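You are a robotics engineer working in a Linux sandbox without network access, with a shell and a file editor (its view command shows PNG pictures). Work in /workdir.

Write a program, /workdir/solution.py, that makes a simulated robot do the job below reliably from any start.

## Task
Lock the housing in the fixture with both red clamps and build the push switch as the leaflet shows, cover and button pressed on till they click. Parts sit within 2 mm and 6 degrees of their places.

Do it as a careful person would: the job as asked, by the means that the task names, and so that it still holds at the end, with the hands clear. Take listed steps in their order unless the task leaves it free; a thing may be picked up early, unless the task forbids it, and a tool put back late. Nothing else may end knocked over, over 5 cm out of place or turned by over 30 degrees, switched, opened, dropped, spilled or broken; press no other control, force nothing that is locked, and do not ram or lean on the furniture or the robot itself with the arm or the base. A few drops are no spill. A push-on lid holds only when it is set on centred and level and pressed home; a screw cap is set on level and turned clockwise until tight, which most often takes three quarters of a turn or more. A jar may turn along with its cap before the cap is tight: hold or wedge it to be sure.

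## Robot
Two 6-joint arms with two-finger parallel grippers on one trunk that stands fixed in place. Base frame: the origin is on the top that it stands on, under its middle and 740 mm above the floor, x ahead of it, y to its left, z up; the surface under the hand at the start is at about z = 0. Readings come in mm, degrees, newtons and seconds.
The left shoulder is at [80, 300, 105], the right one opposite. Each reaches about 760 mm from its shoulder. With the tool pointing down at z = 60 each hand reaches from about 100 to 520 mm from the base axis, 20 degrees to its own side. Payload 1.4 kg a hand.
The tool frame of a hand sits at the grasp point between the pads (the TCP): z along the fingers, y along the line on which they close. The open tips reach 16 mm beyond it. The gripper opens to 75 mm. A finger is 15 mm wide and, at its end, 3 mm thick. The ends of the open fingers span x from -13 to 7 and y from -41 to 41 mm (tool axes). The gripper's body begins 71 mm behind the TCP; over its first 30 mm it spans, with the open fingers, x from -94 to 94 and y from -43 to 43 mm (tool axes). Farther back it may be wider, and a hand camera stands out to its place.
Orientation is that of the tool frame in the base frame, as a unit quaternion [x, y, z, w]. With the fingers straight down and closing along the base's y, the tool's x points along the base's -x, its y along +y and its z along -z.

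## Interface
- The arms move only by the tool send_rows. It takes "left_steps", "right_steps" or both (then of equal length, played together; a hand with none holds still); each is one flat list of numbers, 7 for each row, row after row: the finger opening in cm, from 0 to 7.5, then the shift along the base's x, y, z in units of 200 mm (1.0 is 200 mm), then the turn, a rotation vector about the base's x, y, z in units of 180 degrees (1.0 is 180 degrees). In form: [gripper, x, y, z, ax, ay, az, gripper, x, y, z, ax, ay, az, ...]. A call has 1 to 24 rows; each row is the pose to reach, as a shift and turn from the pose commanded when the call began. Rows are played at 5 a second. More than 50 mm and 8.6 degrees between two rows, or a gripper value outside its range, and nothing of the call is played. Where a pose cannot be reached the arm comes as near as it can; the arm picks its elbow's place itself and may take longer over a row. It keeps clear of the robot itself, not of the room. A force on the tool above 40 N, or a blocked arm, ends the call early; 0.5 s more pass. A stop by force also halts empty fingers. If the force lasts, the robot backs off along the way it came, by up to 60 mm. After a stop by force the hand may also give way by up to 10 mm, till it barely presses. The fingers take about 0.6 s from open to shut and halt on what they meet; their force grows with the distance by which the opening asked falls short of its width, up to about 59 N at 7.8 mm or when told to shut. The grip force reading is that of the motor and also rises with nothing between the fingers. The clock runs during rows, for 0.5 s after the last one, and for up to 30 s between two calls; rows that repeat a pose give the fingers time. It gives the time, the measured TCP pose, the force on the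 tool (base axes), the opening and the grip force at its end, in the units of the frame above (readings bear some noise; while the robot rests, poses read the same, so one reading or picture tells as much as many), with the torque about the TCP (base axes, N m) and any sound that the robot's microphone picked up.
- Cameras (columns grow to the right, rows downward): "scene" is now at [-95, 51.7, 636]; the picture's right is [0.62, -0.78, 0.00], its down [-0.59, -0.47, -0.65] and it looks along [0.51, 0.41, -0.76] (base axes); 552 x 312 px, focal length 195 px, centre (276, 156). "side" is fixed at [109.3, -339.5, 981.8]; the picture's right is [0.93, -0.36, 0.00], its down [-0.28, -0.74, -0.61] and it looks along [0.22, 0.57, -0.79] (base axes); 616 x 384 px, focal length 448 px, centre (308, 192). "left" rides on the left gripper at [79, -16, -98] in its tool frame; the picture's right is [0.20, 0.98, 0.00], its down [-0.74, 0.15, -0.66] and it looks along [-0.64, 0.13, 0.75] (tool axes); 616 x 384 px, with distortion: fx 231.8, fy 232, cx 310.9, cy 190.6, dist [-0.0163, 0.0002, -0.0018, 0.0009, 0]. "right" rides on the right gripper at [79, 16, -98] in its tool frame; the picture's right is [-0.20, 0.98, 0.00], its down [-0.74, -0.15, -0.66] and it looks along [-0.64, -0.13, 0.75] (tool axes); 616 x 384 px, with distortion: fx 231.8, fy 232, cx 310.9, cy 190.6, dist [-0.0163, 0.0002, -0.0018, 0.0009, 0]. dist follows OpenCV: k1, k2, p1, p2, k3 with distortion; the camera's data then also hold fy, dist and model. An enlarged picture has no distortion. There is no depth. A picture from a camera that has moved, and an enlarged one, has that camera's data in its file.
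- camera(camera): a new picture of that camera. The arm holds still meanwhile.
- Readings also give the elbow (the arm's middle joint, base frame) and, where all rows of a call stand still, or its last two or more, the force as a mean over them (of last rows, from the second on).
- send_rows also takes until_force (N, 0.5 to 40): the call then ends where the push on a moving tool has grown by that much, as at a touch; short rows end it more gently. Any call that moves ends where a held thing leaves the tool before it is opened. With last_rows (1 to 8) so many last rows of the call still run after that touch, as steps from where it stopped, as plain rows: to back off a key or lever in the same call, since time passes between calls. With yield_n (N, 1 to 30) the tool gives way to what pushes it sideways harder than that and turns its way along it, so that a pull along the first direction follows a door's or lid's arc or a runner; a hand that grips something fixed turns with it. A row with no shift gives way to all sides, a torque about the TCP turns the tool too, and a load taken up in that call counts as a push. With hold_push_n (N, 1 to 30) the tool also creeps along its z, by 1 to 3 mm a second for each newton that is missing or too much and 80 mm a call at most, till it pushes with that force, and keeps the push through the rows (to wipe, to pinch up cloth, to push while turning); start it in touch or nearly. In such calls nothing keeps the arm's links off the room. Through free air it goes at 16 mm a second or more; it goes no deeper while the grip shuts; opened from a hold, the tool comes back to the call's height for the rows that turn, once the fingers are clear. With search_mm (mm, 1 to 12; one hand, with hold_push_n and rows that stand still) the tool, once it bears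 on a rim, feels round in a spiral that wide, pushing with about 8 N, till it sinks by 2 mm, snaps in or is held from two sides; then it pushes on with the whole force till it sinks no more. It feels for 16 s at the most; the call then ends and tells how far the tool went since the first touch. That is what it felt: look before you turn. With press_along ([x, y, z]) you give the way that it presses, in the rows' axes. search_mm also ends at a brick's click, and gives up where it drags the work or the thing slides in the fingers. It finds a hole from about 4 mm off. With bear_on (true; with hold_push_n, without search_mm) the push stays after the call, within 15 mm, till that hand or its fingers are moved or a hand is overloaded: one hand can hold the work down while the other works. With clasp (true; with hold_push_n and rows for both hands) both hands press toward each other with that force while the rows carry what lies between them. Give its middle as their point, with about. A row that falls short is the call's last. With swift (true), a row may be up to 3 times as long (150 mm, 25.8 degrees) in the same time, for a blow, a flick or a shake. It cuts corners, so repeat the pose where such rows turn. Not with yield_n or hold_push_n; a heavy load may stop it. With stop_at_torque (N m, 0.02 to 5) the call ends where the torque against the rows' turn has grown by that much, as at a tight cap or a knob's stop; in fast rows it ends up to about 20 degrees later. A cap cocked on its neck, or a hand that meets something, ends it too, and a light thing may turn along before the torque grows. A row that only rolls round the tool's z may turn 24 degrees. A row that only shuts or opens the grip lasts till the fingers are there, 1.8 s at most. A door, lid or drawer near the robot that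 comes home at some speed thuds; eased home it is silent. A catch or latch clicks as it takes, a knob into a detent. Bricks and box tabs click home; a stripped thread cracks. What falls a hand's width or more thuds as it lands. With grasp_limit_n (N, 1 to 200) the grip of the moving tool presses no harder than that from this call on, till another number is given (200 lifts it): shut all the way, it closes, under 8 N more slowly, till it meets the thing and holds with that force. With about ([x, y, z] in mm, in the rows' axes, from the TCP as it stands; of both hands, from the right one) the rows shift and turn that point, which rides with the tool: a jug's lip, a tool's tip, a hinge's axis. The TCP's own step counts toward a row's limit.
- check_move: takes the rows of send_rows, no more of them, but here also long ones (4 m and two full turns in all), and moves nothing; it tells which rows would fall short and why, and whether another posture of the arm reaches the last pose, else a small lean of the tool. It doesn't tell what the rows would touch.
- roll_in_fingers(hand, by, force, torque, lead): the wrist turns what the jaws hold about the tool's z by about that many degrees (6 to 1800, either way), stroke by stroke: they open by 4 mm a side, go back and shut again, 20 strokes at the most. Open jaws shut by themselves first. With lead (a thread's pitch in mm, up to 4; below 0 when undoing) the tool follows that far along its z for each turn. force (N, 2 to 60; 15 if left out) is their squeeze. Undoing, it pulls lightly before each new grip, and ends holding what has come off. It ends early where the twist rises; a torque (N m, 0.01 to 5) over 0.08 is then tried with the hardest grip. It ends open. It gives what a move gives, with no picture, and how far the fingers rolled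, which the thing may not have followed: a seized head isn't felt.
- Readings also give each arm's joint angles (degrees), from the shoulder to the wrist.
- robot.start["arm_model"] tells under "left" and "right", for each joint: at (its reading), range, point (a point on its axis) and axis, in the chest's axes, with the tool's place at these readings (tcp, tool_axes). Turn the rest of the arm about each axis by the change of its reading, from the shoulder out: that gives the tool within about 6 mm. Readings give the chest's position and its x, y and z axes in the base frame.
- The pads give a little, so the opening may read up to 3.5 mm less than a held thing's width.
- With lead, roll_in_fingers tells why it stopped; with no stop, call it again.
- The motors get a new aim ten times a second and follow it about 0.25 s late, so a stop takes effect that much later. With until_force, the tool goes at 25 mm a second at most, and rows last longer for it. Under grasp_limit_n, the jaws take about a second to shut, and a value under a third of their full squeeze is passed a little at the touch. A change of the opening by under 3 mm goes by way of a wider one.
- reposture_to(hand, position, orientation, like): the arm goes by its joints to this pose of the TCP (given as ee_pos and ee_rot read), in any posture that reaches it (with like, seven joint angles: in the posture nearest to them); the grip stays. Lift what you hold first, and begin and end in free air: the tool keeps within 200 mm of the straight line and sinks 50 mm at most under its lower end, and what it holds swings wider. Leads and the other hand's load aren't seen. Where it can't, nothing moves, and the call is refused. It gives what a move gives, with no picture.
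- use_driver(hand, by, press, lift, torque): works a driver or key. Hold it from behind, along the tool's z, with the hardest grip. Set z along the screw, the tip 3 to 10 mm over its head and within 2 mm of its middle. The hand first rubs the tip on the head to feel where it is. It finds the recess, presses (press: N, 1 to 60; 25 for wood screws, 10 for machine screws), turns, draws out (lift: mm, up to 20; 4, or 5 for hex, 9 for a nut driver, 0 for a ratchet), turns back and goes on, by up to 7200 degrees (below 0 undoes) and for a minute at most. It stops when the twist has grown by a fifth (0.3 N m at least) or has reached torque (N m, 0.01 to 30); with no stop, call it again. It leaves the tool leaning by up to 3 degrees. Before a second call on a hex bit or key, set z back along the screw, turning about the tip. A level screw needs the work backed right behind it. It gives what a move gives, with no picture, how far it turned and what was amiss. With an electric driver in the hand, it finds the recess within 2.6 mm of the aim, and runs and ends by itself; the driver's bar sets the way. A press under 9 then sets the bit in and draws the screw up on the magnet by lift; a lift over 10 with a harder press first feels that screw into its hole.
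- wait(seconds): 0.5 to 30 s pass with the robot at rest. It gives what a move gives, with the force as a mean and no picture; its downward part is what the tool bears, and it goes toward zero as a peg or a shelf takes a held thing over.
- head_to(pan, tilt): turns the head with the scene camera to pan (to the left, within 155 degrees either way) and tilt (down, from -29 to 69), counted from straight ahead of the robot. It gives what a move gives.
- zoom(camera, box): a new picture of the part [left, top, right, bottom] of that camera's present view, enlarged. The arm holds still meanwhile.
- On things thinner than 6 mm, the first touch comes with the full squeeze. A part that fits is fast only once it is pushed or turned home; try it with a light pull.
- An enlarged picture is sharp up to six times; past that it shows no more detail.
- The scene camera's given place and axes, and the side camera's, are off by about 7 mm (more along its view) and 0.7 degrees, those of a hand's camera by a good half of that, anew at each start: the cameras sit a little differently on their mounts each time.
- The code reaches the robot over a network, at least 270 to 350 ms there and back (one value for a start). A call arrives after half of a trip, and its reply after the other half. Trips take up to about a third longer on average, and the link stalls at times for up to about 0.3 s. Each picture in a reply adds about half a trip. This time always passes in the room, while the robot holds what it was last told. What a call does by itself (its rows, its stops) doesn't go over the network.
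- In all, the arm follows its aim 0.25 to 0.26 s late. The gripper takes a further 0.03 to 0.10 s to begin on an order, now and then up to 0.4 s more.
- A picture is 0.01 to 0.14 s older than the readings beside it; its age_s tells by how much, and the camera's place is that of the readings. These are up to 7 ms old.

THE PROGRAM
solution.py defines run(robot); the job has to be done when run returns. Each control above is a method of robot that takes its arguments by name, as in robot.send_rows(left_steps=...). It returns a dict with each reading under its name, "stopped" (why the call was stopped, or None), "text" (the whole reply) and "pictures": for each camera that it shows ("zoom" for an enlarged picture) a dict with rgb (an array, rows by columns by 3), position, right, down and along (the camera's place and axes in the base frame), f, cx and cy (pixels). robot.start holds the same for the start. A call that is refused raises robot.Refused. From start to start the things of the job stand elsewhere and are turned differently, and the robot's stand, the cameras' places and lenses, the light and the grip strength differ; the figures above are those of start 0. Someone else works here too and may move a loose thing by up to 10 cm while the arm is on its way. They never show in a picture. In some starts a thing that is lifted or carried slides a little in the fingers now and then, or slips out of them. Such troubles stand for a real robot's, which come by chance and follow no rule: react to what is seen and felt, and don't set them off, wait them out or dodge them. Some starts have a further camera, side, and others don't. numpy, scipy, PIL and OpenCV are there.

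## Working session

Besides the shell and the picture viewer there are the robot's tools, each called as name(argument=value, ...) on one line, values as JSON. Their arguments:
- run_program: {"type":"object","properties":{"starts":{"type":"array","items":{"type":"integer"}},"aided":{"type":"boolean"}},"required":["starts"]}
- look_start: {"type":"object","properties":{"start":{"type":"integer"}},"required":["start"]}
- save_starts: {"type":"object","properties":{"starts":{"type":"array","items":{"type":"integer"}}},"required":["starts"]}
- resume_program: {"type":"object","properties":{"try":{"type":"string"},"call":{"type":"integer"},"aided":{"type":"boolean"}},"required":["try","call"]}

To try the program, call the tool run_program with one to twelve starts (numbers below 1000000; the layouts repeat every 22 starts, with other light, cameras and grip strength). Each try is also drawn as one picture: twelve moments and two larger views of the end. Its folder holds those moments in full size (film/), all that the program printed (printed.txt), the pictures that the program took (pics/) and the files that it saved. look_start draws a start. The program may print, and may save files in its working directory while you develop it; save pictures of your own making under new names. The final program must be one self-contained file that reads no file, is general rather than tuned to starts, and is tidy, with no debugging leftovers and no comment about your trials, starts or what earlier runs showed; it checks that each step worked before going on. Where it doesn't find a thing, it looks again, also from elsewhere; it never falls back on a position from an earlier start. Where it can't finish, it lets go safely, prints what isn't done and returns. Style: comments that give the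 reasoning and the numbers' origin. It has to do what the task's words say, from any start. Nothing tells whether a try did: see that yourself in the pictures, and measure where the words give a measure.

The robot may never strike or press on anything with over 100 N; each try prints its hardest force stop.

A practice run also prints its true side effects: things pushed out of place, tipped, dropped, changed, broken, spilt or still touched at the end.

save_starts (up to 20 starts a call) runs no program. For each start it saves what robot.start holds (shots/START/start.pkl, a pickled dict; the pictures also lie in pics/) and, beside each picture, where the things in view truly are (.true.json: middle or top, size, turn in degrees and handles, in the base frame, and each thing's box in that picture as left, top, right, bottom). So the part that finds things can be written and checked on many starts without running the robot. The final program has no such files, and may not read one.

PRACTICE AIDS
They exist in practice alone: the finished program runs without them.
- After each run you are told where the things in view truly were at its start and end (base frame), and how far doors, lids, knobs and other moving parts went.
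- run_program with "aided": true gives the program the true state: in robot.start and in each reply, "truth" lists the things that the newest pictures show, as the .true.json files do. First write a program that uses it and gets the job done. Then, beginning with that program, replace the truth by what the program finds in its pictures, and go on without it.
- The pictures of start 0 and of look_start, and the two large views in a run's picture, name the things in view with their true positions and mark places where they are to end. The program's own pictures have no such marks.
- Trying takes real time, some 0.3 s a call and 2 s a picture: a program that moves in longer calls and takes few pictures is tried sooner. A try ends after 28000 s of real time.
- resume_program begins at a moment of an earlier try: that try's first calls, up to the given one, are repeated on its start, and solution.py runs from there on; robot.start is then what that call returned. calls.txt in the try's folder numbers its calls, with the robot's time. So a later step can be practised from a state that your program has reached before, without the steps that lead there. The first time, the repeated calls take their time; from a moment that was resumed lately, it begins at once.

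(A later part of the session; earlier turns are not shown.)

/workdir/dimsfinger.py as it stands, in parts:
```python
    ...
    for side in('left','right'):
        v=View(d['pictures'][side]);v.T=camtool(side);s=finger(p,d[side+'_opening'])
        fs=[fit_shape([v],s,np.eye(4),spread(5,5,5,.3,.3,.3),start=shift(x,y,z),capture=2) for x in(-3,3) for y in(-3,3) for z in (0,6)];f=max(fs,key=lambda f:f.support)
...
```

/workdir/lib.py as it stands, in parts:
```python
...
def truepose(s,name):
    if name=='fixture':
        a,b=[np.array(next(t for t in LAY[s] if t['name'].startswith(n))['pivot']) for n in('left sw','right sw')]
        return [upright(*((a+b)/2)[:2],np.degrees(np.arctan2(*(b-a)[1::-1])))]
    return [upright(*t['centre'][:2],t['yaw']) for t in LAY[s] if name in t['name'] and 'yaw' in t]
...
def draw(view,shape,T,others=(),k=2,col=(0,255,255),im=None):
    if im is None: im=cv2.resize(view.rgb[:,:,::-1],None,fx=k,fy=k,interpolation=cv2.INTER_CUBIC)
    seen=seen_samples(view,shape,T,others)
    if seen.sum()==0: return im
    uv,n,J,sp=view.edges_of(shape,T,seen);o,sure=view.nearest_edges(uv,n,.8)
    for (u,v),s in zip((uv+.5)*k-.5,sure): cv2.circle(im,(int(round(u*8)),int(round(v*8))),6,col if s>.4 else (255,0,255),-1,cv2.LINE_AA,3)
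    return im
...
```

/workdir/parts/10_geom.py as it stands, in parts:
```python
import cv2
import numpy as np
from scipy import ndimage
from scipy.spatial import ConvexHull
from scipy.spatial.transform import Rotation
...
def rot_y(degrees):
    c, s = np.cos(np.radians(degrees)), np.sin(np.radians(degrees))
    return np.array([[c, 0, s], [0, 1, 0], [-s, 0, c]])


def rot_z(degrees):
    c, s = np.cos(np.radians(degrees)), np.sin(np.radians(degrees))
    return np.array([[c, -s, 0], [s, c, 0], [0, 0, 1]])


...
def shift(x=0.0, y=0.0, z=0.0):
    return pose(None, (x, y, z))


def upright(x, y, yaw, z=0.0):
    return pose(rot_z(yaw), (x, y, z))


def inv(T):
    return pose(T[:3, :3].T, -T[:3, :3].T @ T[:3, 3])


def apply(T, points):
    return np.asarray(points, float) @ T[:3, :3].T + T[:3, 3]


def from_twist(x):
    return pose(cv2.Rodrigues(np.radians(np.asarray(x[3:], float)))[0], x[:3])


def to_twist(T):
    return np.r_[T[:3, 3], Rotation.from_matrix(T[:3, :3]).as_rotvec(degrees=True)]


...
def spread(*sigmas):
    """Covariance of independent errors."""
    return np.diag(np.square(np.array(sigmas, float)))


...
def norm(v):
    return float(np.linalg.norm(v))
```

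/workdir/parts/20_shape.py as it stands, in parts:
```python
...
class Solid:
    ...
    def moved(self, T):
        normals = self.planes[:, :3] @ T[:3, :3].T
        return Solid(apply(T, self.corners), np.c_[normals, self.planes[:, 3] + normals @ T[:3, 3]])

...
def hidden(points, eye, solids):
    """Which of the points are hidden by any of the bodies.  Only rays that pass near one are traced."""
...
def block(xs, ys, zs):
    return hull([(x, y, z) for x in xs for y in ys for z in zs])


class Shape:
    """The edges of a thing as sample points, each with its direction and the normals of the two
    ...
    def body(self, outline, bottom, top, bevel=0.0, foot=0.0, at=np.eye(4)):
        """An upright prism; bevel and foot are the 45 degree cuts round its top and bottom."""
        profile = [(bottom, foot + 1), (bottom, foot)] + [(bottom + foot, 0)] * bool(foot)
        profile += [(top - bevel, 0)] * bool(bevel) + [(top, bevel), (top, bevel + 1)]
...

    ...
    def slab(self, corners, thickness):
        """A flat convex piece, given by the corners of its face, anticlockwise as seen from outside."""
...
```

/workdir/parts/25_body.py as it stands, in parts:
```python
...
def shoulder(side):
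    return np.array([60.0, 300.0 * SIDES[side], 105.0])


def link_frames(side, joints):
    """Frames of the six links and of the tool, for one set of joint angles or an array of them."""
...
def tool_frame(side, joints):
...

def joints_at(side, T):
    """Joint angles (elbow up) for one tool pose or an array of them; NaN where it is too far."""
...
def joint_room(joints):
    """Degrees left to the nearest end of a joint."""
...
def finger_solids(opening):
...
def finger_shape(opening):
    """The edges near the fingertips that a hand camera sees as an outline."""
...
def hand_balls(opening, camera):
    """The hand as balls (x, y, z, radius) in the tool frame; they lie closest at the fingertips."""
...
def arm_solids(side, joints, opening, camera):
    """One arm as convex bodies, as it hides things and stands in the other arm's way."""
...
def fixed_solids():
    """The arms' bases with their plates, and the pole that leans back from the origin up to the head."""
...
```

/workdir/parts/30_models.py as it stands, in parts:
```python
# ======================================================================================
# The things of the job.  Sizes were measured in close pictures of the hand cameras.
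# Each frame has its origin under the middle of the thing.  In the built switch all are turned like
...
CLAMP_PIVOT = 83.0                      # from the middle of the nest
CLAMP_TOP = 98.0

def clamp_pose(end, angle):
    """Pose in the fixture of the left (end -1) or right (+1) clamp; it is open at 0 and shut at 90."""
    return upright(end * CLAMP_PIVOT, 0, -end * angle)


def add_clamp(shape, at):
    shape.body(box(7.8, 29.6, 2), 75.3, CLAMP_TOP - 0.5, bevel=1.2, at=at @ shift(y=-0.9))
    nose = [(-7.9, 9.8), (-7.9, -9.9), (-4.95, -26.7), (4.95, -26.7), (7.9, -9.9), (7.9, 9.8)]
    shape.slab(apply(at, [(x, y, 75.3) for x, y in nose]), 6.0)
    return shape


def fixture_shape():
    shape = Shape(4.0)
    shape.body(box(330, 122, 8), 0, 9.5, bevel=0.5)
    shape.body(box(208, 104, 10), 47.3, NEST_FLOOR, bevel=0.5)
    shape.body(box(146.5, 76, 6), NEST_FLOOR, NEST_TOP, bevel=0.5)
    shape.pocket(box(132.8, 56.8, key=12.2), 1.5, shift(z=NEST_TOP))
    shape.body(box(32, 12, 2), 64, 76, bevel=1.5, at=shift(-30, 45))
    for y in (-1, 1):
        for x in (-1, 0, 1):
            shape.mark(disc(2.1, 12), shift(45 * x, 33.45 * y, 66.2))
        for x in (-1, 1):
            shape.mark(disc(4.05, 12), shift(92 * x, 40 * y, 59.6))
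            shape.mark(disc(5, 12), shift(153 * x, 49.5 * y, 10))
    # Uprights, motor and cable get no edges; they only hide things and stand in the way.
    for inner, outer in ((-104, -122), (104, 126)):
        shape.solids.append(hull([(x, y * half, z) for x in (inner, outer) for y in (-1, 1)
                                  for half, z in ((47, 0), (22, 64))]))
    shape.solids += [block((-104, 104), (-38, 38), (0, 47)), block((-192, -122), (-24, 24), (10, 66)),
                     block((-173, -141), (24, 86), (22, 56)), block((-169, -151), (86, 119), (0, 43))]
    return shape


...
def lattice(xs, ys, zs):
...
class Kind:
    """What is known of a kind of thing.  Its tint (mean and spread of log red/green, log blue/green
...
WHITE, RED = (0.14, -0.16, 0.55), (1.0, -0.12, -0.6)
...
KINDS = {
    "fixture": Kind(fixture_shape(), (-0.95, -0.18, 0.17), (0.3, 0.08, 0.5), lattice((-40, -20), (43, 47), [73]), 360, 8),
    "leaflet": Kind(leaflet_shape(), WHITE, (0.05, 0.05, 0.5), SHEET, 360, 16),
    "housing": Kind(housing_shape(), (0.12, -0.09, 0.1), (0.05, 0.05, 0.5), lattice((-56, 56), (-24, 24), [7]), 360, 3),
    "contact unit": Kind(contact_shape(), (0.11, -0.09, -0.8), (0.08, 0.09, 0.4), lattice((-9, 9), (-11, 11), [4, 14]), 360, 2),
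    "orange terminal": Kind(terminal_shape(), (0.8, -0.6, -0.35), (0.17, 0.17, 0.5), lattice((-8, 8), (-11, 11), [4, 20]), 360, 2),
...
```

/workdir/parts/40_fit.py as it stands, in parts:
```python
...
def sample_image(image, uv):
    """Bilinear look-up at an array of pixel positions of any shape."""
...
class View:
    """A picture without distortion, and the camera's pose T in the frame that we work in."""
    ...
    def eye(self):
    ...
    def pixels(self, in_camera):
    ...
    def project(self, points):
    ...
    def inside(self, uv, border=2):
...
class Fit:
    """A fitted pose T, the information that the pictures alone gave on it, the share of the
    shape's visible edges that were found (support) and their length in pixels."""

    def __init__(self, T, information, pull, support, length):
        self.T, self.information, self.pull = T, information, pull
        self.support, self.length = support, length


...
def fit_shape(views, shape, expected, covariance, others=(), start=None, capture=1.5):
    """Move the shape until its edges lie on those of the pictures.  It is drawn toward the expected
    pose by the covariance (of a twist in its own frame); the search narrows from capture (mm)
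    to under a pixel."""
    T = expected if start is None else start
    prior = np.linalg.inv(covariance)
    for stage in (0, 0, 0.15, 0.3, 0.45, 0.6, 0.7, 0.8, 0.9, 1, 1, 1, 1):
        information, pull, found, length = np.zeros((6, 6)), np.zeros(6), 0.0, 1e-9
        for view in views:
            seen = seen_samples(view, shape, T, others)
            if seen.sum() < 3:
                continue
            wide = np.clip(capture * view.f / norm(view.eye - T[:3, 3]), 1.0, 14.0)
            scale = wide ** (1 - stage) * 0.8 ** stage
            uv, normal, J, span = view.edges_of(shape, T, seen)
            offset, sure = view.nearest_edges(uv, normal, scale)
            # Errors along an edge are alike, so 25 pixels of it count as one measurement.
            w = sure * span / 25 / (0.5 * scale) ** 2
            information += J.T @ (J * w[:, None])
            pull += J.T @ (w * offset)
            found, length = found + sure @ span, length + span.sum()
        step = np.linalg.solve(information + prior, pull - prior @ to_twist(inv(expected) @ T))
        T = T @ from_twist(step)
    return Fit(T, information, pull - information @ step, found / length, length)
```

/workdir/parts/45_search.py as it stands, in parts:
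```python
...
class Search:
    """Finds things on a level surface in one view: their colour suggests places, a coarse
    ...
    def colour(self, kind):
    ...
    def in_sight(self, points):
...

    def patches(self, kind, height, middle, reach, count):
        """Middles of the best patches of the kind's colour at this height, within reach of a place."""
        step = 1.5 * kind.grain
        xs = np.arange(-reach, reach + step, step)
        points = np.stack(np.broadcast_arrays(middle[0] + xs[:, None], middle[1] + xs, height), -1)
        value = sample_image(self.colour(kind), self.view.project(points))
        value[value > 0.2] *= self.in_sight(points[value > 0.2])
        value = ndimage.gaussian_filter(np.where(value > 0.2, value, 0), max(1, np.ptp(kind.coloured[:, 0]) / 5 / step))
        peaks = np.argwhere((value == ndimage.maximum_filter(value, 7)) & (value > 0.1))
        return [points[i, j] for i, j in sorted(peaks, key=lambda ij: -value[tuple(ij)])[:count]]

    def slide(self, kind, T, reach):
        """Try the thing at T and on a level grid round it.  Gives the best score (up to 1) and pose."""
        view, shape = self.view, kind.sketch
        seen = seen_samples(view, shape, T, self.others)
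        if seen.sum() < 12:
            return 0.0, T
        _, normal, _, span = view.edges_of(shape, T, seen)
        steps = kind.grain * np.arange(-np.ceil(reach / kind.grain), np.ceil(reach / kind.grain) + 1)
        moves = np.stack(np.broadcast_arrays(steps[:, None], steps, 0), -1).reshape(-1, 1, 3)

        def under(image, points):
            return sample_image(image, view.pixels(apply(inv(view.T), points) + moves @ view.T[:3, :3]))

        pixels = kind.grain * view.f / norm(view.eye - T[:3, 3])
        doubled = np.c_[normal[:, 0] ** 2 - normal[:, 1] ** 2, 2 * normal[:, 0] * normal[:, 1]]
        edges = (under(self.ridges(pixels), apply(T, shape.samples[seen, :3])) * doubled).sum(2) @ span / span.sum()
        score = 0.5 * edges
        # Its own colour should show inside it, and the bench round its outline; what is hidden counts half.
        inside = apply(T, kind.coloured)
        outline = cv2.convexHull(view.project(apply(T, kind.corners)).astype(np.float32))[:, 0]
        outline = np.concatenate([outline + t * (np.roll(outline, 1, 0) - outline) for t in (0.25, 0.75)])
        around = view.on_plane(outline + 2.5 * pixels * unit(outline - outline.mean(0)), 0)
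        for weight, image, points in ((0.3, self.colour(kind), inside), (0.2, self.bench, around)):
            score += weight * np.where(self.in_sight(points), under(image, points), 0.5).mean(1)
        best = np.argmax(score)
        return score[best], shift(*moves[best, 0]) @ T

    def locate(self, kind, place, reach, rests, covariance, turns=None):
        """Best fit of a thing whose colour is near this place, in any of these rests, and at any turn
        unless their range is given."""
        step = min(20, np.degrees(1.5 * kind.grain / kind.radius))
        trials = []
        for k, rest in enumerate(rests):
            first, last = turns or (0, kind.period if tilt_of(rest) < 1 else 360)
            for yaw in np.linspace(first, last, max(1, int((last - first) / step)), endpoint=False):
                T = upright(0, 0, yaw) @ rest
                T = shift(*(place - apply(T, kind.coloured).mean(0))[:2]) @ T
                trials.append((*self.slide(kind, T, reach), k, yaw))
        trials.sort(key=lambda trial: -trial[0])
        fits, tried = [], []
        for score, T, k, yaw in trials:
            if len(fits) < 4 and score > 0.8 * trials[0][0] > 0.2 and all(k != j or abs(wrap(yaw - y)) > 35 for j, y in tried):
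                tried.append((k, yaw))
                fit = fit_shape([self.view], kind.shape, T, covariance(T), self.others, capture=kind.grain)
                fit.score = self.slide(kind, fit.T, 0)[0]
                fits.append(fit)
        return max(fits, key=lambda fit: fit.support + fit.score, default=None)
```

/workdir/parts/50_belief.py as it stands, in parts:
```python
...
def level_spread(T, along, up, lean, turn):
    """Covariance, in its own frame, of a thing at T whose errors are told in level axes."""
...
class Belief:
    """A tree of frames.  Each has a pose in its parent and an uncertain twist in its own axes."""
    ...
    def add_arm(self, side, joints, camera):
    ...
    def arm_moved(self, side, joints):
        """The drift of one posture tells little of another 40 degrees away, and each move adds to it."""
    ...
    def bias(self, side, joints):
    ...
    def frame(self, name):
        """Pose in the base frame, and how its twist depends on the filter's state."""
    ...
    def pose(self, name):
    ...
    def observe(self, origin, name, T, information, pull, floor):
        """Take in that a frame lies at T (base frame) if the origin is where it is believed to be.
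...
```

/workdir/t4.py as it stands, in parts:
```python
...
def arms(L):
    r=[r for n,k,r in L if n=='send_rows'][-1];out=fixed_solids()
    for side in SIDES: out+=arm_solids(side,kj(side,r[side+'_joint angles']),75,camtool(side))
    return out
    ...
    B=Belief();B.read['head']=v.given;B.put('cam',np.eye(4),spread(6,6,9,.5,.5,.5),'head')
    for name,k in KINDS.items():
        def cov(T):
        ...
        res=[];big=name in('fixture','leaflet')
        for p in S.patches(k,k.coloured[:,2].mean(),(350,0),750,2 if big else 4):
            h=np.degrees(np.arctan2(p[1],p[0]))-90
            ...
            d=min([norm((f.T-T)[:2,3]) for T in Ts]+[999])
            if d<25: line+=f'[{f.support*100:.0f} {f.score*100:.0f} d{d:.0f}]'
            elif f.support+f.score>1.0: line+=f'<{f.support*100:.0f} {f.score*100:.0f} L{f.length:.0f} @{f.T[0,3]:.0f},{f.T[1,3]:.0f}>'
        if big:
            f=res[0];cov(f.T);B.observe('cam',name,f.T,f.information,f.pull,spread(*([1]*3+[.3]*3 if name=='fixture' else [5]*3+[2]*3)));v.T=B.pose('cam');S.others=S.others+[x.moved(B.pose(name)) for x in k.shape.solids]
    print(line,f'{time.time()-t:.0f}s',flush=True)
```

```bash
cd /workdir; python - <<'E'
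p='/workdir/parts/45_search.py';s=open(p).read()
a=s.index('    def patches(');b=s.index('    def slide(')
s=s[:a]+'''    def patches(self, kind, height, middle, reach, allowed):
        """Middles of the patches of the kind's colour that have bench round them, the best first.
        They are sought at this height, within reach of a middle, where the test allows."""
        step = 1.5 * kind.grain
        xs = np.arange(-reach, reach + step, step)
        points = np.stack(np.broadcast_arrays(middle[0] + xs[:, None], middle[1] + xs, height), -1)
        uv = self.view.project(points)
        value = sample_image(self.colour(kind), uv)
        strong = value > 0.2
        strong[strong] = allowed(points[strong]) & self.in_sight(points[strong])
        size = max(1, np.ptp(kind.coloured[:, 0]) / 5 / step)
        value = ndimage.gaussian_filter(value * strong, size)
        bench = ndimage.uniform_filter(sample_image(self.bench, uv) * self.view.inside(uv), int(3.5 * kind.radius / step))
        peaks = np.argwhere((value == ndimage.maximum_filter(value, int(4 * size + 3))) & (value > 0.1) & (bench > 0.1))
        return [points[i, j] for i, j in sorted(peaks, key=lambda ij: -(value * np.minimum(bench, 0.6))[tuple(ij)])]

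'''+s[b:]
s=s.replace("if seen.sum() < 12:","if seen.sum() < 6:")
s=s.replace("score > 0.8 * trials[0][0] > 0.2","score > 0.8 * trials[0][0] > 0.36")
open(p,'w').write(s)
p='t4.py';s=open(p).read()
s=s.replace("S.patches(k,k.coloured[:,2].mean(),(350,0),750,2 if big else 4)","S.patches(k,k.coloured[:,2].mean(),(350,0),750,allowed)[:3 if big else 5]")
s=s.replace("    for name,k in KINDS.items():","""    wall=None
    def allowed(P):
        ok=(P[:,0]>-80)&(np.hypot(P[:,0]-60,np.abs(P[:,1])-300)<820)
        if name in('fixture','leaflet'): return ok&(np.hypot(P[:,0],P[:,1])<800)
        return ok&(P@wall[0]<wall[1])
    for name,k in KINDS.items():""")
s=s.replace("    print(line","""        if name=='leaflet': n=B.pose('fixture')[:3,1];wall=n,(apply(B.pose('leaflet'),k.corners)@n).max()
    print(line""")
s=s.replace("f.support+f.score>1.0","f.support+f.score>1.1").replace("if d<25:","if d<(50 if big else 30):")
open(p,'w').write(s)
E
(python t4.py $(seq 0 10) > /tmp/a.txt &  python t4.py $(seq 11 21) > /tmp/b.txt; wait); cat /tmp/a.txt /tmp/b.txt
```

```text
0:  fixt [61 77 d18] leaf [68 86 d33] hous  cont <56 58 L81 @39,-23>[40 46 d28] oran [91 75 d21] gree [80 82 d18] cord [53 68 d16][53 62 d20] lamp [79 78 d22] cove [69 88 d15]<57 61 L304 @389,-112> butt [84 94 d17] 38s
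1:  fixt [62 74 d6] leaf [74 80 d18]<66 50 L282 @34,-755> hous [64 71 d2] cont [35 49 d5] oran [85 82 d2] gree [82 86 d3] cord [56 75 d3][58 73 d3] lamp [96 0 d3] cove [69 92 d4]<59 68 L328 @335,-169><61 54 L352 @637,480> butt [85 93 d3] 31s
2:  fixt [63 80 d10] leaf [34 75 d17] hous [69 65 d11] cont [79 69 d2] oran [86 72 d7] gree [82 84 d4] cord [59 75 d5][59 65 d6] lamp  cove [76 85 d10] butt [77 92 d8] 32s
3:  fixt [63 73 d10] leaf [53 75 d31] hous [68 72 d19] cont [69 60 d24] oran  gree [79 86 d12] cord [59 72 d11][57 70 d8] lamp [89 86 d18] cove [68 94 d6] butt [77 94 d5] 31s
4:  fixt [69 79 d5] leaf [62 82 d24] hous  cont [75 66 d6] oran  gree [82 81 d9] cord [56 66 d5][52 68 d5] lamp  cove [71 92 d5] butt  30s
5:  fixt [65 77 d12] leaf [69 77 d28] hous [50 82 d10] cont  oran [90 90 d14][90 90 d14] gree [79 80 d9][79 80 d9] cord [79 78 d10][71 76 d11] lamp [94 0 d13] cove [82 89 d10]<63 59 L631 @155,165><46 68 L399 @381,-195> butt [75 95 d9] 32s
6:  fixt [60 77 d9] leaf [57 75 d24] hous  cont [70 55 d15] oran  gree [77 85 d24] cord [70 78 d17][58 72 d18] lamp  cove [51 89 d6] butt [95 94 d16] 24s
7:  fixt [66 78 d7] leaf [43 81 d15] hous [71 73 d7] cont [80 66 d1] oran [87 87 d2] gree [84 89 d4] cord [75 83 d10][63 77 d8] lamp [39 50 d12] cove [91 96 d7]<60 51 L324 @710,207> butt [67 94 d7] 24s
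8:  fixt [64 71 d7] leaf [78 75 d25] hous  cont  oran  gree [81 77 d8] cord [76 79 d9][76 79 d9][76 77 d9] lamp [76 83 d10] cove [89 97 d7]<52 66 L396 @393,100><43 68 L249 @485,69> butt [80 95 d8] 26s
9:  fixt [69 73 d9] leaf [70 89 d14] hous  cont [80 58 d9] oran  gree [75 74 d10][75 74 d10] cord [64 69 d12][54 69 d10] lamp  cove [74 93 d10] butt [79 89 d10] 29s
10:  fixt [64 74 d17] leaf [49 70 d27] hous [75 74 d16] cont [83 69 d18] oran [86 88 d20] gree [83 87 d15] cord [67 81 d11][69 77 d15] lamp  cove [83 92 d11] butt [79 95 d16] 28s
11:  fixt [64 73 d8] leaf [45 78 d17] hous  cont  oran [90 85 d5] gree [83 81 d7][83 81 d7] cord [79 80 d8][72 74 d7] lamp  cove [86 92 d9] butt [76 95 d9] 36s
12:  fixt [63 68 d14] leaf [52 74 d38] hous  cont <56 59 L97 @208,-406> oran [83 84 d24] gree [84 89 d16][84 89 d16] cord [77 76 d16][70 77 d18] lamp [90 82 d25][62 47 d13] cove [83 90 d17] butt [76 95 d16] 30s
13:  fixt [63 74 d7] leaf [42 77 d18] hous [67 76 d5] cont <72 56 L52 @328,441> oran [83 84 d3] gree [85 88 d5] cord [74 80 d5][64 72 d5] lamp [86 86 d5] cove [75 93 d9] butt [72 95 d5] 31s
14:  fixt [62 77 d11] leaf [54 84 d14] hous  cont <61 57 L91 @193,-392> oran [82 83 d11] gree [77 77 d6] cord [79 81 d6][75 80 d5][75 80 d5] lamp [83 82 d10][83 82 d10] cove [85 93 d9] butt [74 94 d6] 34s
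15:  fixt [66 72 d15] leaf [56 72 d26] hous  cont [32 47 d16] oran [81 83 d13][81 83 d13] gree [84 83 d14] cord [70 77 d12][67 73 d13] lamp [71 82 d13] cove [74 86 d13]<55 62 L419 @356,-117> butt [77 94 d12] 31s
16:  fixt [66 80 d5] leaf [66 81 d9] hous [67 60 d4] cont [77 63 d8]<63 49 L70 @324,-347> oran [92 76 d8] gree [46 58 d3] cord [67 69 d4] lamp  cove [86 92 d6] butt [81 95 d7] 31s
17:  fixt [63 72 d7] leaf [53 82 d7] hous [65 60 d5] cont [76 62 d6] oran [85 87 d5] gree [80 83 d6] cord [66 70 d4][59 68 d5] lamp [88 86 d7] cove [70 94 d6] butt [78 94 d3] 23s
18:  fixt [65 77 d3] leaf [51 80 d7] hous [72 87 d1] cont [74 69 d2] oran [83 73 d3] gree [80 67 d2][41 57 d7] cord [60 60 d0][53 40 d18] lamp [71 86 d2] cove [84 84 d1]<62 59 L180 @678,-223><54 67 L543 @98,104> butt [83 88 d1] 24s
19:  fixt [64 72 d7] leaf [52 70 d22] hous [81 65 d4] cont [76 63 d4] oran [90 80 d4] gree [85 86 d3][85 86 d3] cord [75 79 d2][66 75 d4] lamp [81 81 d4] cove [75 91 d4] butt [81 95 d4] 25s
20:  fixt [67 72 d1] leaf [61 89 d13] hous [67 61 d5] cont  oran [85 84 d2] gree [87 85 d1] cord [68 74 d5][62 63 d5] lamp  cove [71 92 d3] butt [85 93 d6] 28s
21:  fixt [69 73 d3] leaf [48 75 d14] hous [74 76 d5] cont [77 68 d1] oran [69 52 d3] gree [81 80 d2] cord [69 75 d7][62 73 d10][52 65 d11] lamp [72 83 d1] cove [91 86 d10]<68 66 L559 @271,-344><55 55 L244 @615,-163> butt  28s
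```

```bash
cd /workdir; cat > parts/60_arm.py <<'E'
# ======================================================================================
# Moving one arm.  Paths are planned in the joint angles that the arm is believed to truly have.
# ======================================================================================

BACKLASH = np.array([0.19, 0.07, 0, 0, 0.1, 0.07])      # degrees that a link trails its motor
FRICTION = np.array([0.3, 1.1, 0.65, 0.55, 0.7, 0.7])   # degrees that a motor trails its command
STIFFNESS = 0.5                                         # N for each mm that the command lies below a touch


class Setback(Exception):
    """A step did not work out.  Things may have changed, so look again before going on."""


class Arm:
    def __init__(self, robot, side, belief):
        self.robot, self.side, self.belief = robot, side, belief
        self.tool, self.camera = side + " tool", side + " camera"
        self.command = self.motors(robot.start)
        self.mount = inv(tool_frame(side, self.command)) @ View(robot.start["pictures"][side]).given
        belief.add_arm(side, self.command, self.mount)
        self.grip = self.opening = FULL_OPENING
        self.lag = np.array([-1, 1])[:, None] * (FRICTION + BACKLASH)      # when falling and when rising
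        self.in_step = False        # whether the robot's commanded pose is known exactly
        self.held = None
        self.sounds = []

    @property
    def joints(self):
        read = self.belief.read[self.side]
        return read + self.belief.bias(self.side, read)

    @property
    def T(self):
        return self.belief.pose(self.tool)

    def solve(self, T):
        return joints_at(self.side, T @ inv(self.belief.value[self.tool]))

    def as_read(self, joints):
        return joints - self.belief.bias(self.side, joints - self.belief.bias(self.side, joints))

    def room(self, joints):
        return joint_room(joints - self.belief.value[self.side][:6])

    def motors(self, reply):
        """The joint readings are rounded, so they give the hand's turn and the TCP reading its place."""
        q, sign = reply[self.side + "_joint angles"], SIDES[self.side]
        rough = tool_frame(self.side, [-sign * q[0], q[1], q[3] - 90, q[4] - 90, sign * (q[5] - 90), sign * q[6]])
        return joints_at(self.side, pose(rough[:3, :3], reply[self.side + "_ee_pos"]))

    def passed(self, motor_path):
        """The links follow their motors through the backlash."""
        links = self.belief.read[self.side]
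        for motors in motor_path:
            links = np.clip(links, motors - BACKLASH, motors + BACKLASH)
        self.belief.arm_moved(self.side, links)

    def send(self, commands, **options):
        """Play joint commands as rows.  Gives the motors' angles at the end."""
        for first in range(0, len(commands), 24):
            origin, rows = tool_frame(self.side, self.command), []
            for self.command in commands[first:first + 24]:
                T = tool_frame(self.side, self.command)
                turn = Rotation.from_matrix(T[:3, :3] @ origin[:3, :3].T).as_rotvec() / np.pi
                rows += [self.grip / 10, *(T - origin)[:3, 3] / 200, *turn]
            reply = self.robot.send_rows(**{self.side + "_steps": [float(v) for v in rows]}, **options)
            self.opening = reply[self.side + "_opening"]
            self.sounds += [line for line in reply["text"].splitlines() if "click" in line.lower()]
            if reply["stopped"] or "out of reach" in reply["text"]:
                self.command, self.in_step = self.motors(reply), False
                self.passed([self.command])
                raise Setback(f"the {self.side} arm stopped: {reply['stopped'] or 'out of reach'}")
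        return self.motors(reply)

    def get_in_step(self):
        """Rows count from the commanded pose, which is not told.  This sets it outright; free air only."""
        if not self.in_step:
            T = tool_frame(self.side, self.command)
            reply = self.robot.reposture_to(hand=self.side, position=T[:3, 3].tolist(),
                                            orientation=Rotation.from_matrix(T[:3, :3]).as_quat().tolist())
            self.passed([self.motors(reply)])
            self.in_step = True

    def follow(self, path, stride=35.0, touching=False):
        """Go along joint angles, at most a stride (mm) a row.  Each joint's command leads it by the
        lag that its friction was last seen to cause in that direction."""
        start = at = self.belief.read[self.side]
        goals, way = self.as_read(np.array(path)), np.zeros(6)
        commands = [self.command]
        for goal in goals:
            moving = np.abs(goal - at) > 0.025
            way, at = np.where(moving, np.sign(goal - at), way), np.where(moving, goal, at)
            last = commands[-1]
            command = np.where(moving, at + self.lag[(way > 0).astype(int), range(6)], np.clip(last, *(at + self.lag)))
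            # Rows may turn 8.6 degrees; the sum of the joints' turns bounds the tool's.
            steps = np.linspace(last, command, 9)
            tools = tool_frame(self.side, steps)
            length = 8 * np.linalg.norm(np.diff(tools[:, :3, 3], axis=0), axis=1).max()
            turn = 8 * np.degrees(Rotation.from_matrix(tools[1:, :3, :3] @ tools[:-1, :3, :3].transpose(0, 2, 1)).magnitude().max())
            commands += list(np.linspace(last, command, 1 + int(np.ceil(max(length / stride, turn / 8, 0.1))))[1:])
        motors = self.send(commands[1:] + commands[-1:] * 2)
        self.passed(goals - goals[-1] + motors if norm(goals[-1] - start) > 3 and not touching else [motors])
        if not touching:
            seen = self.command - self.belief.read[self.side]
            for j in np.flatnonzero(way):
                self.lag[int(way[j] > 0), j] = np.clip(seen[j], -2.5, 2.5)

    def line(self, *poses, step=5.0):
        """Joint angles along straight lines from the present pose through the given ones."""
        path = []
        for A, B in zip((self.T, *poses), poses):
            twist = to_twist(inv(A) @ B)
            count = int(np.ceil(max(norm(twist[:3]) / step, norm(twist[3:]) / 4, 0.1)))
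            path += [A @ from_twist(twist * t) for t in np.linspace(0, 1, count + 1)[1:]]
        path = self.solve(np.array(path))
        if self.room(path).min() < -0.8:
            raise Setback(f"a move is beyond the {self.side} arm's joints")
        return path

    def move(self, *poses, step=8.0, touching=False):
        self.follow(self.line(*poses, step=step), touching=touching)

    def settle(self, T, within=0.4):
        """Come to rest at T.  A wrist joint that is nearly right is left alone, since each reversal
        costs precision, and the large joints make up for it."""
        for _ in range(7):
            error = to_twist(inv(self.T) @ T)
            if norm(error[:3]) < within and norm(error[3:]) < 0.35 + within:
                return
            now, goal = self.joints, self.line(T, step=100)[-1]
            nearly = np.where((np.arange(6) > 2) & (np.abs(goal - now) < 0.35), now, goal)
            nudged = tool_frame(self.side, np.r_[[nearly], nearly + np.eye(6)[:3]])[:, :3, 3]
            nearly[:3] += np.linalg.solve((nudged[1:] - nudged[0]).T, tool_frame(self.side, goal)[:3, 3] - nudged[0])
            self.follow([nearly])

    def set_fingers(self, opening, **options):
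        self.grip = float(np.clip(opening, 0, FULL_OPENING))
        self.passed([self.send([self.command] * 3, **options)])

    def picture(self, points=None):
        """A view of the hand camera, enlarged on the points if they are given."""
        (width, height), lens = self.robot.start["pictures"][self.side]["rgb"].shape[1::-1], self.robot.start["pictures"][self.side]
        zoom = 1
        if points is not None:
            seen = apply(inv(self.belief.pose(self.camera)), points)
            uv = np.clip(lens["f"] * seen[:, :2] / np.maximum(seen[:, 2:], 1) + (lens["cx"], lens["cy"]), 0, (width, height))
            zoom = min(6, *((width, height) / (np.ptp(uv, axis=0) + 1)))
        if zoom < 1.1:
            view = View(self.robot.camera(camera=self.side)["pictures"][self.side])
        else:
            half = np.array([width, height]) / zoom / 2
            middle = np.clip((uv.min(0) + uv.max(0)) / 2, half, (width, height) - half)
            view = View(self.robot.zoom(camera=self.side, box=[*(middle - half).tolist(), *(middle + half).tolist()])["pictures"]["zoom"])
        self.passed([joints_at(self.side, view.given @ inv(self.mount))])
        view.camera, view.T = self.camera, self.belief.pose(self.camera)
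        return view
E
cat > parts/70_cell.py <<'E'
# ======================================================================================
# The work cell: what stands where, and how to move and look among it
# ======================================================================================

PARTS = {"housing": "housing", "contact unit": "contact unit", "orange terminal": "orange terminal",
         "green terminal": "green terminal", "first cord grip": "cord grip", "second cord grip": "cord grip",
         "lamp": "lamp", "cover": "cover", "button": "button"}
CLAMPS = {"left clamp": -1, "right clamp": 1}
FIT_FLOOR = spread(0.15, 0.15, 0.15, 0.15, 0.15, 0.15)      # the shapes are not more exact than this
TRAVEL_ROOM, TALLEST_PART = 12.0, 40.0


def kind_of(name):
    return KINDS["clamp" if name in CLAMPS else PARTS.get(name, name)]


class Cell:
    def __init__(self, robot):
        self.robot, self.belief = robot, Belief()
        self.arms = {side: Arm(robot, side, self.belief) for side in SIDES}
        self.known = set()
        self.fixed = fixed_solids()
        self.random = np.random.default_rng(1)

    def pose(self, name):
        return self.belief.pose(name)

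    # ---- What stands in the way ---------------------------------------------------------

    def solids(self, but=()):
        """All bodies that are known, except the named things and arms."""
        solids = list(self.fixed)
        for name in sorted(self.known - set(but)):
            T = self.pose(name)
            solids += [solid.moved(T) for solid in kind_of(name).shape.solids]
        for side, arm in self.arms.items():
            if side not in but:
                solids += arm_solids(side, arm.joints, arm.opening, arm.mount)
        return solids

    def wall(self):
        """The bench ends in a panel behind the leaflet.  Gives its normal and its distance."""
        if not {"fixture", "leaflet"} <= self.known:
            return np.array([1.0, 0, 0]), 1e4
        normal = self.pose("fixture")[:3, 1]
        return normal, (apply(self.pose("leaflet"), KINDS["leaflet"].corners) @ normal).max()

    def clearance(self, arm, joints, opening, solids, load=None, floor=0.0):
        """Least distance (mm, at most 30) of the arm from anything, for each set of joint angles.
        The load is given as points in the tool frame."""
        frames = link_frames(arm.side, joints)
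        balls = hand_balls(opening, arm.mount)
        balls[:, 3] += 0.05 * np.maximum(np.linalg.norm(balls[:, :3] - (0, 0, TIP), axis=1) - 30, 0)    # for 3 degrees
        if load is not None:
            balls = np.r_[balls, np.c_[load, np.zeros(len(load))]]
        hand, forearm = (np.einsum("nij,mj->nmi", T[:, :3, :3], b[:, :3]) + T[:, None, :3, 3]
                         for T, b in ((frames[-1], balls), (frames[2], FOREARM_BALLS)))
        points, radii = np.concatenate([hand, forearm], 1), np.r_[balls[:, 3], FOREARM_BALLS[:, 3]]
        normal, distance = self.wall()
        room = np.minimum((np.minimum(points[..., 2] - floor, distance - points @ normal) - radii).min(1), 30)
        low, high = points.min(1) - 80, points.max(1) + 80
        for solid in solids:
            near = ((solid.corners.max(0) > low) & (solid.corners.min(0) < high)).all(1)
            if near.any():
                room[near] = np.minimum(room[near], (solid.distance(points[near]) - radii).min(1))
        # The robot refuses poses that bring the hand within about 50 mm of the upper arm's axis.
        foot, along = frames[1][:, None, :3, 3], frames[1][:, None, :3, 2]
        height = np.clip(((hand - foot) * along).sum(2, keepdims=True), 0, UPPER_ARM)
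        own = (np.linalg.norm(hand - foot - height * along, axis=2) - balls[:, 3]).min(1) - 50
        return np.where(own < 0, np.minimum(own, room), room)

    def load_points(self, name, T):
        """Points that stand for a thing at the pose T in the tool."""
        return apply(T, np.r_[kind_of(name).corners[::2], kind_of(name).sketch.samples[::4, :3]])

    def travel(self, arm, goal):
        """Go to these joint angles by the shortest free way through a few sampled postures."""
        arm.get_in_step()
        solids = self.solids(but=(arm.side, arm.held))
        load = self.load_points(arm.held, self.belief.value[arm.held]) if arm.held else None
        ends = np.array([arm.joints, goal])

        def room(joints):
            return self.clearance(arm, joints, arm.opening, solids, load, TALLEST_PART)

        # The ends may lie close to things; more room is asked the farther the arm is from them.
        at_ends, weights = room(ends), np.array([7, 7, 6, 4, 4, 2.0])      # mm that the hand moves per degree

        def free(joints):
            away = np.linalg.norm((joints[:, None] - ends) * weights, axis=2)
            return room(joints) >= np.minimum(TRAVEL_ROOM, (at_ends - 0.5 + 0.1 * away).min(1))

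        def between(a, b):
            return np.linspace(a, b, 2 + int(norm((b - a) * weights) / 12))

        tools = tool_frame(arm.side, ends)
        raised = np.concatenate([joints_at(arm.side, shift(z=z) @ tools) for z in (40, 90, 150)])
        nodes = np.r_[ends, raised, [(end[0], *PARKED[1:5], end[5]) for end in ends]]
        nodes = nodes[(np.arange(len(nodes)) < 2) | (arm.room(nodes) > 0)]
        checked = {}
        for extra in (0, 40, 160):
            mix = self.random.dirichlet(np.full(len(nodes), 2 / len(nodes)), extra) @ nodes + self.random.normal(0, 18, (extra, 6))
            mix = mix[arm.room(mix) > 0]
            nodes = np.r_[nodes, mix[free(mix)]] if len(mix) else nodes
            cost = np.linalg.norm((nodes[:, None] - nodes) * weights, axis=2) + 30
            for edge in (edge for edge, passable in checked.items() if not passable):
                cost[edge] = cost[edge[::-1]] = 0
            for _ in range(150):
                before = csgraph.dijkstra(cost, indices=1, return_predecessors=True)[1]
                route = [0]
                while route[-1] not in (1, -9999):
                    route.append(before[route[-1]])
                if route[-1] != 1:
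                    break
                for edge in zip(route, route[1:]):
                    if edge not in checked:
                        checked[edge] = free(between(*nodes[list(edge)])).all()
                    if not checked[edge]:
                        cost[edge] = cost[edge[::-1]] = 0
                        break
                else:
                    return arm.follow(nodes[route[1:]], stride=25 if arm.held else 35)
        raise Setback(f"no free way for the {arm.side} arm")

    def park(self, arm):
        if norm(arm.joints - PARKED) > 10:
            self.travel(arm, PARKED + self.belief.bias(arm.side, PARKED))

    # ---- Looking ------------------------------------------------------------------------

    def occluders(self, view, but=()):
        """What can hide things in this view.  Of its own arm a hand camera sees only the fingers."""
        for arm in self.arms.values():
            if view.camera == arm.camera:
                hand = finger_solids(arm.opening) + [block((-98, 8), (-70, 70), (-90, -52))]
                return self.solids((*but, arm.side)) + [solid.moved(arm.T) for solid in hand]
        return self.solids(but)

    def calibrate_camera(self, arm):
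        """Find how the hand camera truly sits, from where it sees the fingertips."""
        arm.set_fingers(30)
        view = arm.picture(apply(arm.T, lattice((-30, 12), (-35, 35), (-15, 22))))
        doubt = self.belief.doubt(arm.camera, arm.tool)
        starts = [arm.T @ shift(x, y) for x in (-5, 0, 5) for y in (-5, 0, 5)]
        fit = max((fit_shape([view], finger_shape(arm.opening), arm.T, doubt, start=T, capture=2.5) for T in starts),
                  key=lambda fit: fit.support)
        if fit.support > 0.6:
            self.belief.observe(arm.camera, arm.tool, fit.T, fit.information, fit.pull, FIT_FLOOR)
        return fit.support > 0.6

    def fit(self, view, name, expected=None):
        """Fit a thing near where it is expected, starting from several sides if that is in doubt."""
        kind, view.T = kind_of(name), self.pose(view.camera)
        expected = self.pose(name) if expected is None else expected
        doubt, others = self.belief.doubt(view.camera, name) + FIT_FLOOR, self.occluders(view, [name])
        scale = np.r_[1, 1, 1, [np.radians(kind.radius)] * 3]
        variances, axes = np.linalg.eigh(doubt * scale * scale[:, None])
        sigmas = np.sqrt(variances[::-1][:3])
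        starts = [expected] + [expected @ from_twist(k * sigma * axis / scale)
                               for sigma, axis in zip(sigmas, axes.T[::-1]) if sigma > 0.7 for k in (-1.5, 1.5)]
        if sigmas[0] > 2.5:
            search, turn = Search(view, others), min(20, np.sqrt(doubt[5, 5])) * (kind.period > 0)
            trials = [search.slide(kind, expected @ upright(0, 0, k * turn), min(3.5 * sigmas[0], 60)) for k in (-2, -1, 0, 1, 2)]
            starts = [expected] + [T for _, T in sorted(trials, key=lambda trial: -trial[0])[:3]]
        capture = np.clip(sigmas[0], 1.0, kind.grain)
        fits = [fit_shape([view], kind.shape, expected, doubt, others, start, capture) for start in starts]
        return max(fits, key=lambda fit: fit.merit)

    def measure(self, view, name):
        """Fit a thing and, if it is there, take that in."""
        fit = self.fit(view, name)
        there = fit.merit > 0.45 and fit.length > 60
        if there:
            self.belief.observe(view.camera, name, fit.T, fit.information, fit.pull, FIT_FLOOR * (100 if name == "leaflet" else 1))
        return there

    def picture(self, arm, *names):
        """A view that takes in the named things, with room for the doubt about them."""
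        points = []
        for name in names:
            margin = 4 + 3 * np.sqrt(np.linalg.eigvalsh(self.belief.doubt(arm.camera, name)[:3, :3])[-1])
            corners = apply(self.pose(name), kind_of(name).corners)
            points += [corners + margin * offset for offset in np.r_[np.eye(3), -np.eye(3)]]
        return arm.picture(np.concatenate(points))

    def look(self, arm, *names):
        """Take a picture and measure the things.  Gives whether each was where it was expected."""
        view = self.picture(arm, *names)
        return [self.measure(view, name) for name in names]

    def viewpoints(self, arm, target, distance, but=()):
        """Postures from which the hand camera sees a point, the best first.  It is then 22 degrees off
        the tool's axis, which is in the picture and clear of the fingers."""
        offset = target[:2] - shoulder(arm.side)[:2]
        heading, ray = np.degrees(np.arctan2(offset[1], offset[0])), rot_y(-22)[:, 2]
        poses, costs = [], []
        for roll, pitch, farther in product(range(-90, 91, 30), range(-80, 41, 15), (1, 1.25, 1.6, 2.1)):
            R = rot_z(heading) @ rot_y(pitch) @ rot_z(roll) @ DOWN
            poses.append(pose(R, target - R @ (arm.mount[:3, 3] + ray * distance * farther)))
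            costs.append(3 * farther + np.square((np.degrees(np.arccos(-(R @ ray)[2])) - 22) / 20))
        poses = np.array(poses)
        joints = arm.solve(poses)
        costs = np.array(costs) + np.linalg.norm(joints - arm.joints, axis=1) / 100
        solids, blockers = self.solids((arm.side, arm.held)), self.solids((arm.side, arm.held, *but))
        load = self.load_points(arm.held, self.belief.value[arm.held]) if arm.held else None
        usable = np.flatnonzero(arm.room(joints) > 3)
        usable = usable[self.clearance(arm, joints[usable], arm.opening, solids, load, 20) > TRAVEL_ROOM + 5]
        patch = target + lattice((-12, 12), (-12, 12), [0])
        for k in usable:
            costs[k] += 8 * hidden(patch, apply(poses[k], arm.mount[:3, 3]), blockers).mean()
        return joints[usable[np.argsort(costs[usable])]]
E
python - <<'E'
p='/workdir/parts/10_geom.py';s=open(p).read()
s=s.replace("import cv2\n","from itertools import product\n\nimport cv2\n").replace("from scipy.spatial import ConvexHull","from scipy.sparse import csgraph\nfrom scipy.spatial import ConvexHull")
open(p,'w').write(s)
p='/workdir/parts/40_fit.py';s=open(p).read()
s=s.replace('''    shape's visible edges that were found (support) and their length in pixels."""

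    def __init__(self, T, information, pull, support, length):
        self.T, self.information, self.pull = T, information, pull
        self.support, self.length = support, length
''','''    shape's visible edges that were found (support) and their length in pixels.  The merit is the
    support, less a little for the surprise: the squared sigmas that it lies from the expected pose."""

    def __init__(self, T, information, pull, support, length, surprise):
        self.T, self.information, self.pull = T, information, pull
        self.support, self.length, self.merit = support, length, support - 0.003 * surprise
''')
s=s.replace("    return Fit(T, information, pull - information @ step, found / length, length)","""    offset = to_twist(inv(expected) @ T)
    return Fit(T, information, pull - information @ step, found / length, length, offset @ prior @ offset)""")
open(p,'w').write(s)
p='/workdir/parts/30_models.py';s=open(p).read()
a=s.index('def clamp_pose');b=s.index('def fixture_shape')
s=s[:a]+'''def clamp_pose(end, angle):
    """Pose in the fixture of the left (end -1) or right (+1) clamp; it is open at 0 and shut at 90."""
    return upright(end * CLAMP_PIVOT, 0, -end * angle)


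def clamp_shape():
    shape = Shape(1.5)
    shape.body(box(7.8, 29.6, 2), 75.3, CLAMP_TOP - 0.5, bevel=1.2, at=shift(y=-0.9))
    nose = [(-7.9, 9.8), (-7.9, -9.9), (-4.95, -26.7), (4.95, -26.7), (7.9, -9.9), (7.9, 9.8)]
    shape.slab([(x, y, 75.3) for x, y in nose], 6.0)
    return shape


'''+s[b:]
s=s.replace('''    "housing": Kind(''','''    "clamp": Kind(clamp_shape(), RED, (0.3, 0.12, 0.5), lattice((-2, 2), (-12, 12), [80, 92]), 360, 2),
    "housing": Kind(''')
open(p,'w').write(s)
E
python -c "
from lib import *
print(KINDS['clamp'].radius)"
```

```text
27.15497192044212
```

```bash
cd /workdir; cat > harness.py <<'E'
# dev only: tracing wrappers round the final-style parts
from lib import *
import lib,os,traceback
class Wrap:
    def __init__(s,robot):
        s._r=robot;s.start=robot.start;s.Refused=robot.Refused;s.n=0;s.last=robot.start;s.truth={};s.clock=0;s.note(robot.start)
    def note(s,r):
        s.clock=r.get('clock',s.clock)
        if r.get('truth'): s.truth=r['truth']
    def __getattr__(s,n):
        if n.startswith('_'): raise AttributeError(n)
        def call(**kw):
            r=getattr(s._r,n)(**kw);s.n+=1;s.note(r)
            if 'clock' in r:
                s.last=r
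                odd=[l for l in r['text'].splitlines() if not l.startswith(('clock','left_','right_','chest','head pan','left joints allow','right joints allow'))]
                if odd or r['stopped']: say('  TEXT',n,r['stopped'],' | '.join(odd)[:300])
            return r
        return call
    def __getstate__(s): return {k:v for k,v in s.__dict__.items() if k not in('_r','Refused','last')}
    def __setstate__(s,d): s.__dict__.update(d)
W=[None];T0=time.time();TRACE=[]
def say(*a):
    if not TRACE: TRACE.append(open('trace.txt','w'))
    print(f'[{W[0].n:3d}]',*a,file=TRACE[0],flush=True)
def wrap_robot(robot):
    TRACE.clear();W[0]=Wrap(robot);return W[0]
def fmt(T): return '(%.1f %.1f %.1f | %.1f %.1f %.1f)'%tuple(to_twist(T))
_fit=Cell.fit
def fit(self,view,name,expected=None):
    t=time.time();E=self.pose(name) if expected is None else expected;d=self.belief.doubt(view.camera,name)
    f=_fit(self,view,name,expected)
    say(f'   fit {name} sup {f.support:.2f} mer {f.merit:.2f} L{f.length:.0f} f{view.f:.0f} off',fmt(inv(E)@f.T),'sig %.1f %.1f'%(np.sqrt(np.trace(d[:3,:3])),np.sqrt(np.trace(d[3:,3:]))),f'{time.time()-t:.1f}s')
    os.makedirs('fits',exist_ok=True);o=self.occluders(view,[name])
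    if max(view.size)<1000:
        view.im=draw(view,kind_of(name).shape,f.T,o,im=getattr(view,'im',None));cv2.imwrite(f'fits/{W[0].n:03d}.jpg',view.im,[1,85])
    pickle.dump(dict(rgb=cv2.imencode('.png',view.rgb)[1],f=view.f,centre=view.centre,T=view.T,E=E,fit=f.T,doubt=d,others=[x for x in o if norm(x.middle-E[:3,3])<250],name=name),open(f'fits/{W[0].n:03d}_{name.split()[0]}.pkl','wb')) if os.path.exists('/workdir/KEEP') else None
    return f
Cell.fit=fit
_settle=Arm.settle
def settle(self,T,*a,**k):
    n=W[0].n;e0=fmt(inv(self.T)@T);r=_settle(self,T,*a,**k);say(f'   settle {e0} -> {fmt(inv(self.T)@T)} in {W[0].n-n}');return r
Arm.settle=settle
_travel=Cell.travel
def travel(self,arm,goal):
    t=time.time();r=_travel(self,arm,goal);say(f'   travel {arm.side} {np.round(goal)} err {np.round(arm.joints-goal,1)} {time.time()-t:.1f}s');return r
Cell.travel=travel
def checkpoint(obj,label):
    pickle.dump(obj,open(f'cp_{label}.pkl','wb'));say('CHECKPOINT',label,'call',W[0].n)
def restore(robot,path):
    obj=pickle.load(open(path,'rb'));w=obj.robot;w._r=robot;w.Refused=robot.Refused;w.last=robot.start;W[0]=w;TRACE.clear();return obj
E
cat > solution.py <<'E'
import sys;sys.path.insert(0,'/workdir')
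from harness import *
KEY={'contact unit':'contact','orange terminal':'orange','green terminal':'green','first cord grip':'cord','second cord grip':'cord'}
def run(robot):
    r=wrap_robot(robot);S=13;cell=Cell(r);B=cell.belief;rng=np.random.default_rng(0)
    for name in ['fixture','leaflet',*PARTS]:
        T=truepose(S,KEY.get(name,name))[name.startswith('second')]
        T=shift(*rng.normal(0,6,2))@T;B.put(name,T,level_spread(T,8,.3,.1,2));cell.known.add(name)
    for name,end in CLAMPS.items(): B.put(name,clamp_pose(end,0),spread(.3,.3,.3,.1,.1,2),'fixture');cell.known.add(name)
    for arm in cell.arms.values():
        say('cal',cell.calibrate_camera(arm),fmt(inv(arm.mount)@B.value[arm.camera]),'tool',fmt(B.value[arm.tool]));arm.set_fingers(75)
    cell.park(cell.arms['right']);arm=cell.arms['left'];used=[]
    for i in range(6):
        V=cell.viewpoints(arm,apply(cell.pose('fixture'),(0,0,60)),230,['fixture',*CLAMPS])[:60]
        a=V[0] if not used else V[np.argmax(np.linalg.norm(V[:,None]-np.array(used),axis=2).min(1))]
        used.append(a);cell.travel(arm,a);cell.look(arm,'fixture',*CLAMPS)
        say('fixture',fmt(cell.pose('fixture')),'cal',B.value['left'],'lag',arm.lag.ravel())
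    say('true',fmt(truepose(S,'fixture')[0]))
    for name in ('housing','contact unit','orange terminal'):
        cell.travel(arm,cell.viewpoints(arm,apply(cell.pose(name),(0,0,12)),160,[name])[0]);cell.look(arm,name)
        say(name,fmt(cell.pose(name)),fmt(truepose(S,KEY.get(name,name))[0]))
        T=arm.T
        for d in ((3,0,0),(0,2,-5),(-1,-1,1),(0,0,-10)): arm.settle(shift(*d)@T)
    checkpoint(cell,'a')
E
touch KEEP
```

```text
(no output)
```

run_program(starts=[13])

```text
start 13: the program ran to its end; ended at 173 s after 97 calls; force stops 0; side effects: none; picture: runs/014_start13/film.png
truly, at the start (base frame, mm): long switch housing middle [261.0, 273.0, 11.0], turned 79.0 degrees; orange mains terminal middle [632.0, 439.0, 13.0], turned 55.0 degrees; green load terminal middle [445.0, 64.0, 13.0], turned -176.0 degrees; contact unit middle [513.0, 465.0, 20.0], turned 78.0 degrees; cord grip middle [335.0, 57.0, 12.0], turned 49.0 degrees; cord grip middle [257.0, 42.0, 12.0], turned -114.0 degrees; pilot lamp middle [652.0, 258.0, 16.0], turned -75.0 degrees; switch cover middle [276.0, -102.0, 10.0], turned -123.0 degrees; button cap middle [229.0, 75.0, 8.0], turned 125.0 degrees; left swing clamp middle [442.0, 270.0, 83.0], turned to 0.0 degrees (shut 90.0, open 0.0); right swing clamp middle [324.0, 152.0, 83.0], turned to 0.0 degrees (shut 90.0, open 0.0); leaflet middle [582.0, -25.0, 133.0], turned -134.0 degrees
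truly, at the end (base frame, mm): long switch housing middle [261.0, 273.0, 11.0], turned 79.0 degrees; orange mains terminal middle [632.0, 439.0, 13.0], turned 55.0 degrees; green load terminal middle [445.0, 64.0, 13.0], turned -176.0 degrees; contact unit middle [513.0, 465.0, 20.0], turned 78.0 degrees; cord grip middle [335.0, 57.0, 12.0], turned 49.0 degrees; cord grip middle [257.0, 42.0, 12.0], turned -114.0 degrees; pilot lamp middle [652.0, 258.0, 16.0], turned -75.0 degrees; switch cover middle [276.0, -102.0, 10.0], turned -123.0 degrees; button cap middle [229.0, 75.0, 8.0], turned 125.0 degrees; left swing clamp middle [442.0, 270.0, 83.0], turned to 0.0 degrees (shut 90.0, open 0.0); right swing clamp middle [324.0, 152.0, 83.0], turned to 0.0 degrees (shut 90.0, open 0.0); leaflet middle [582.0, -25.0, 133.0], turned -134.0 degrees
truly, parts that move: left swing clamp turns from 90 (shut) to 0 (open) degrees: 0 at the start, 0 to 0 on the way, 0 at the end; right swing clamp turns from 90 (shut) to 0 (open) degrees: 0 at the start, 0 to 0 on the way, 0 at the end
```

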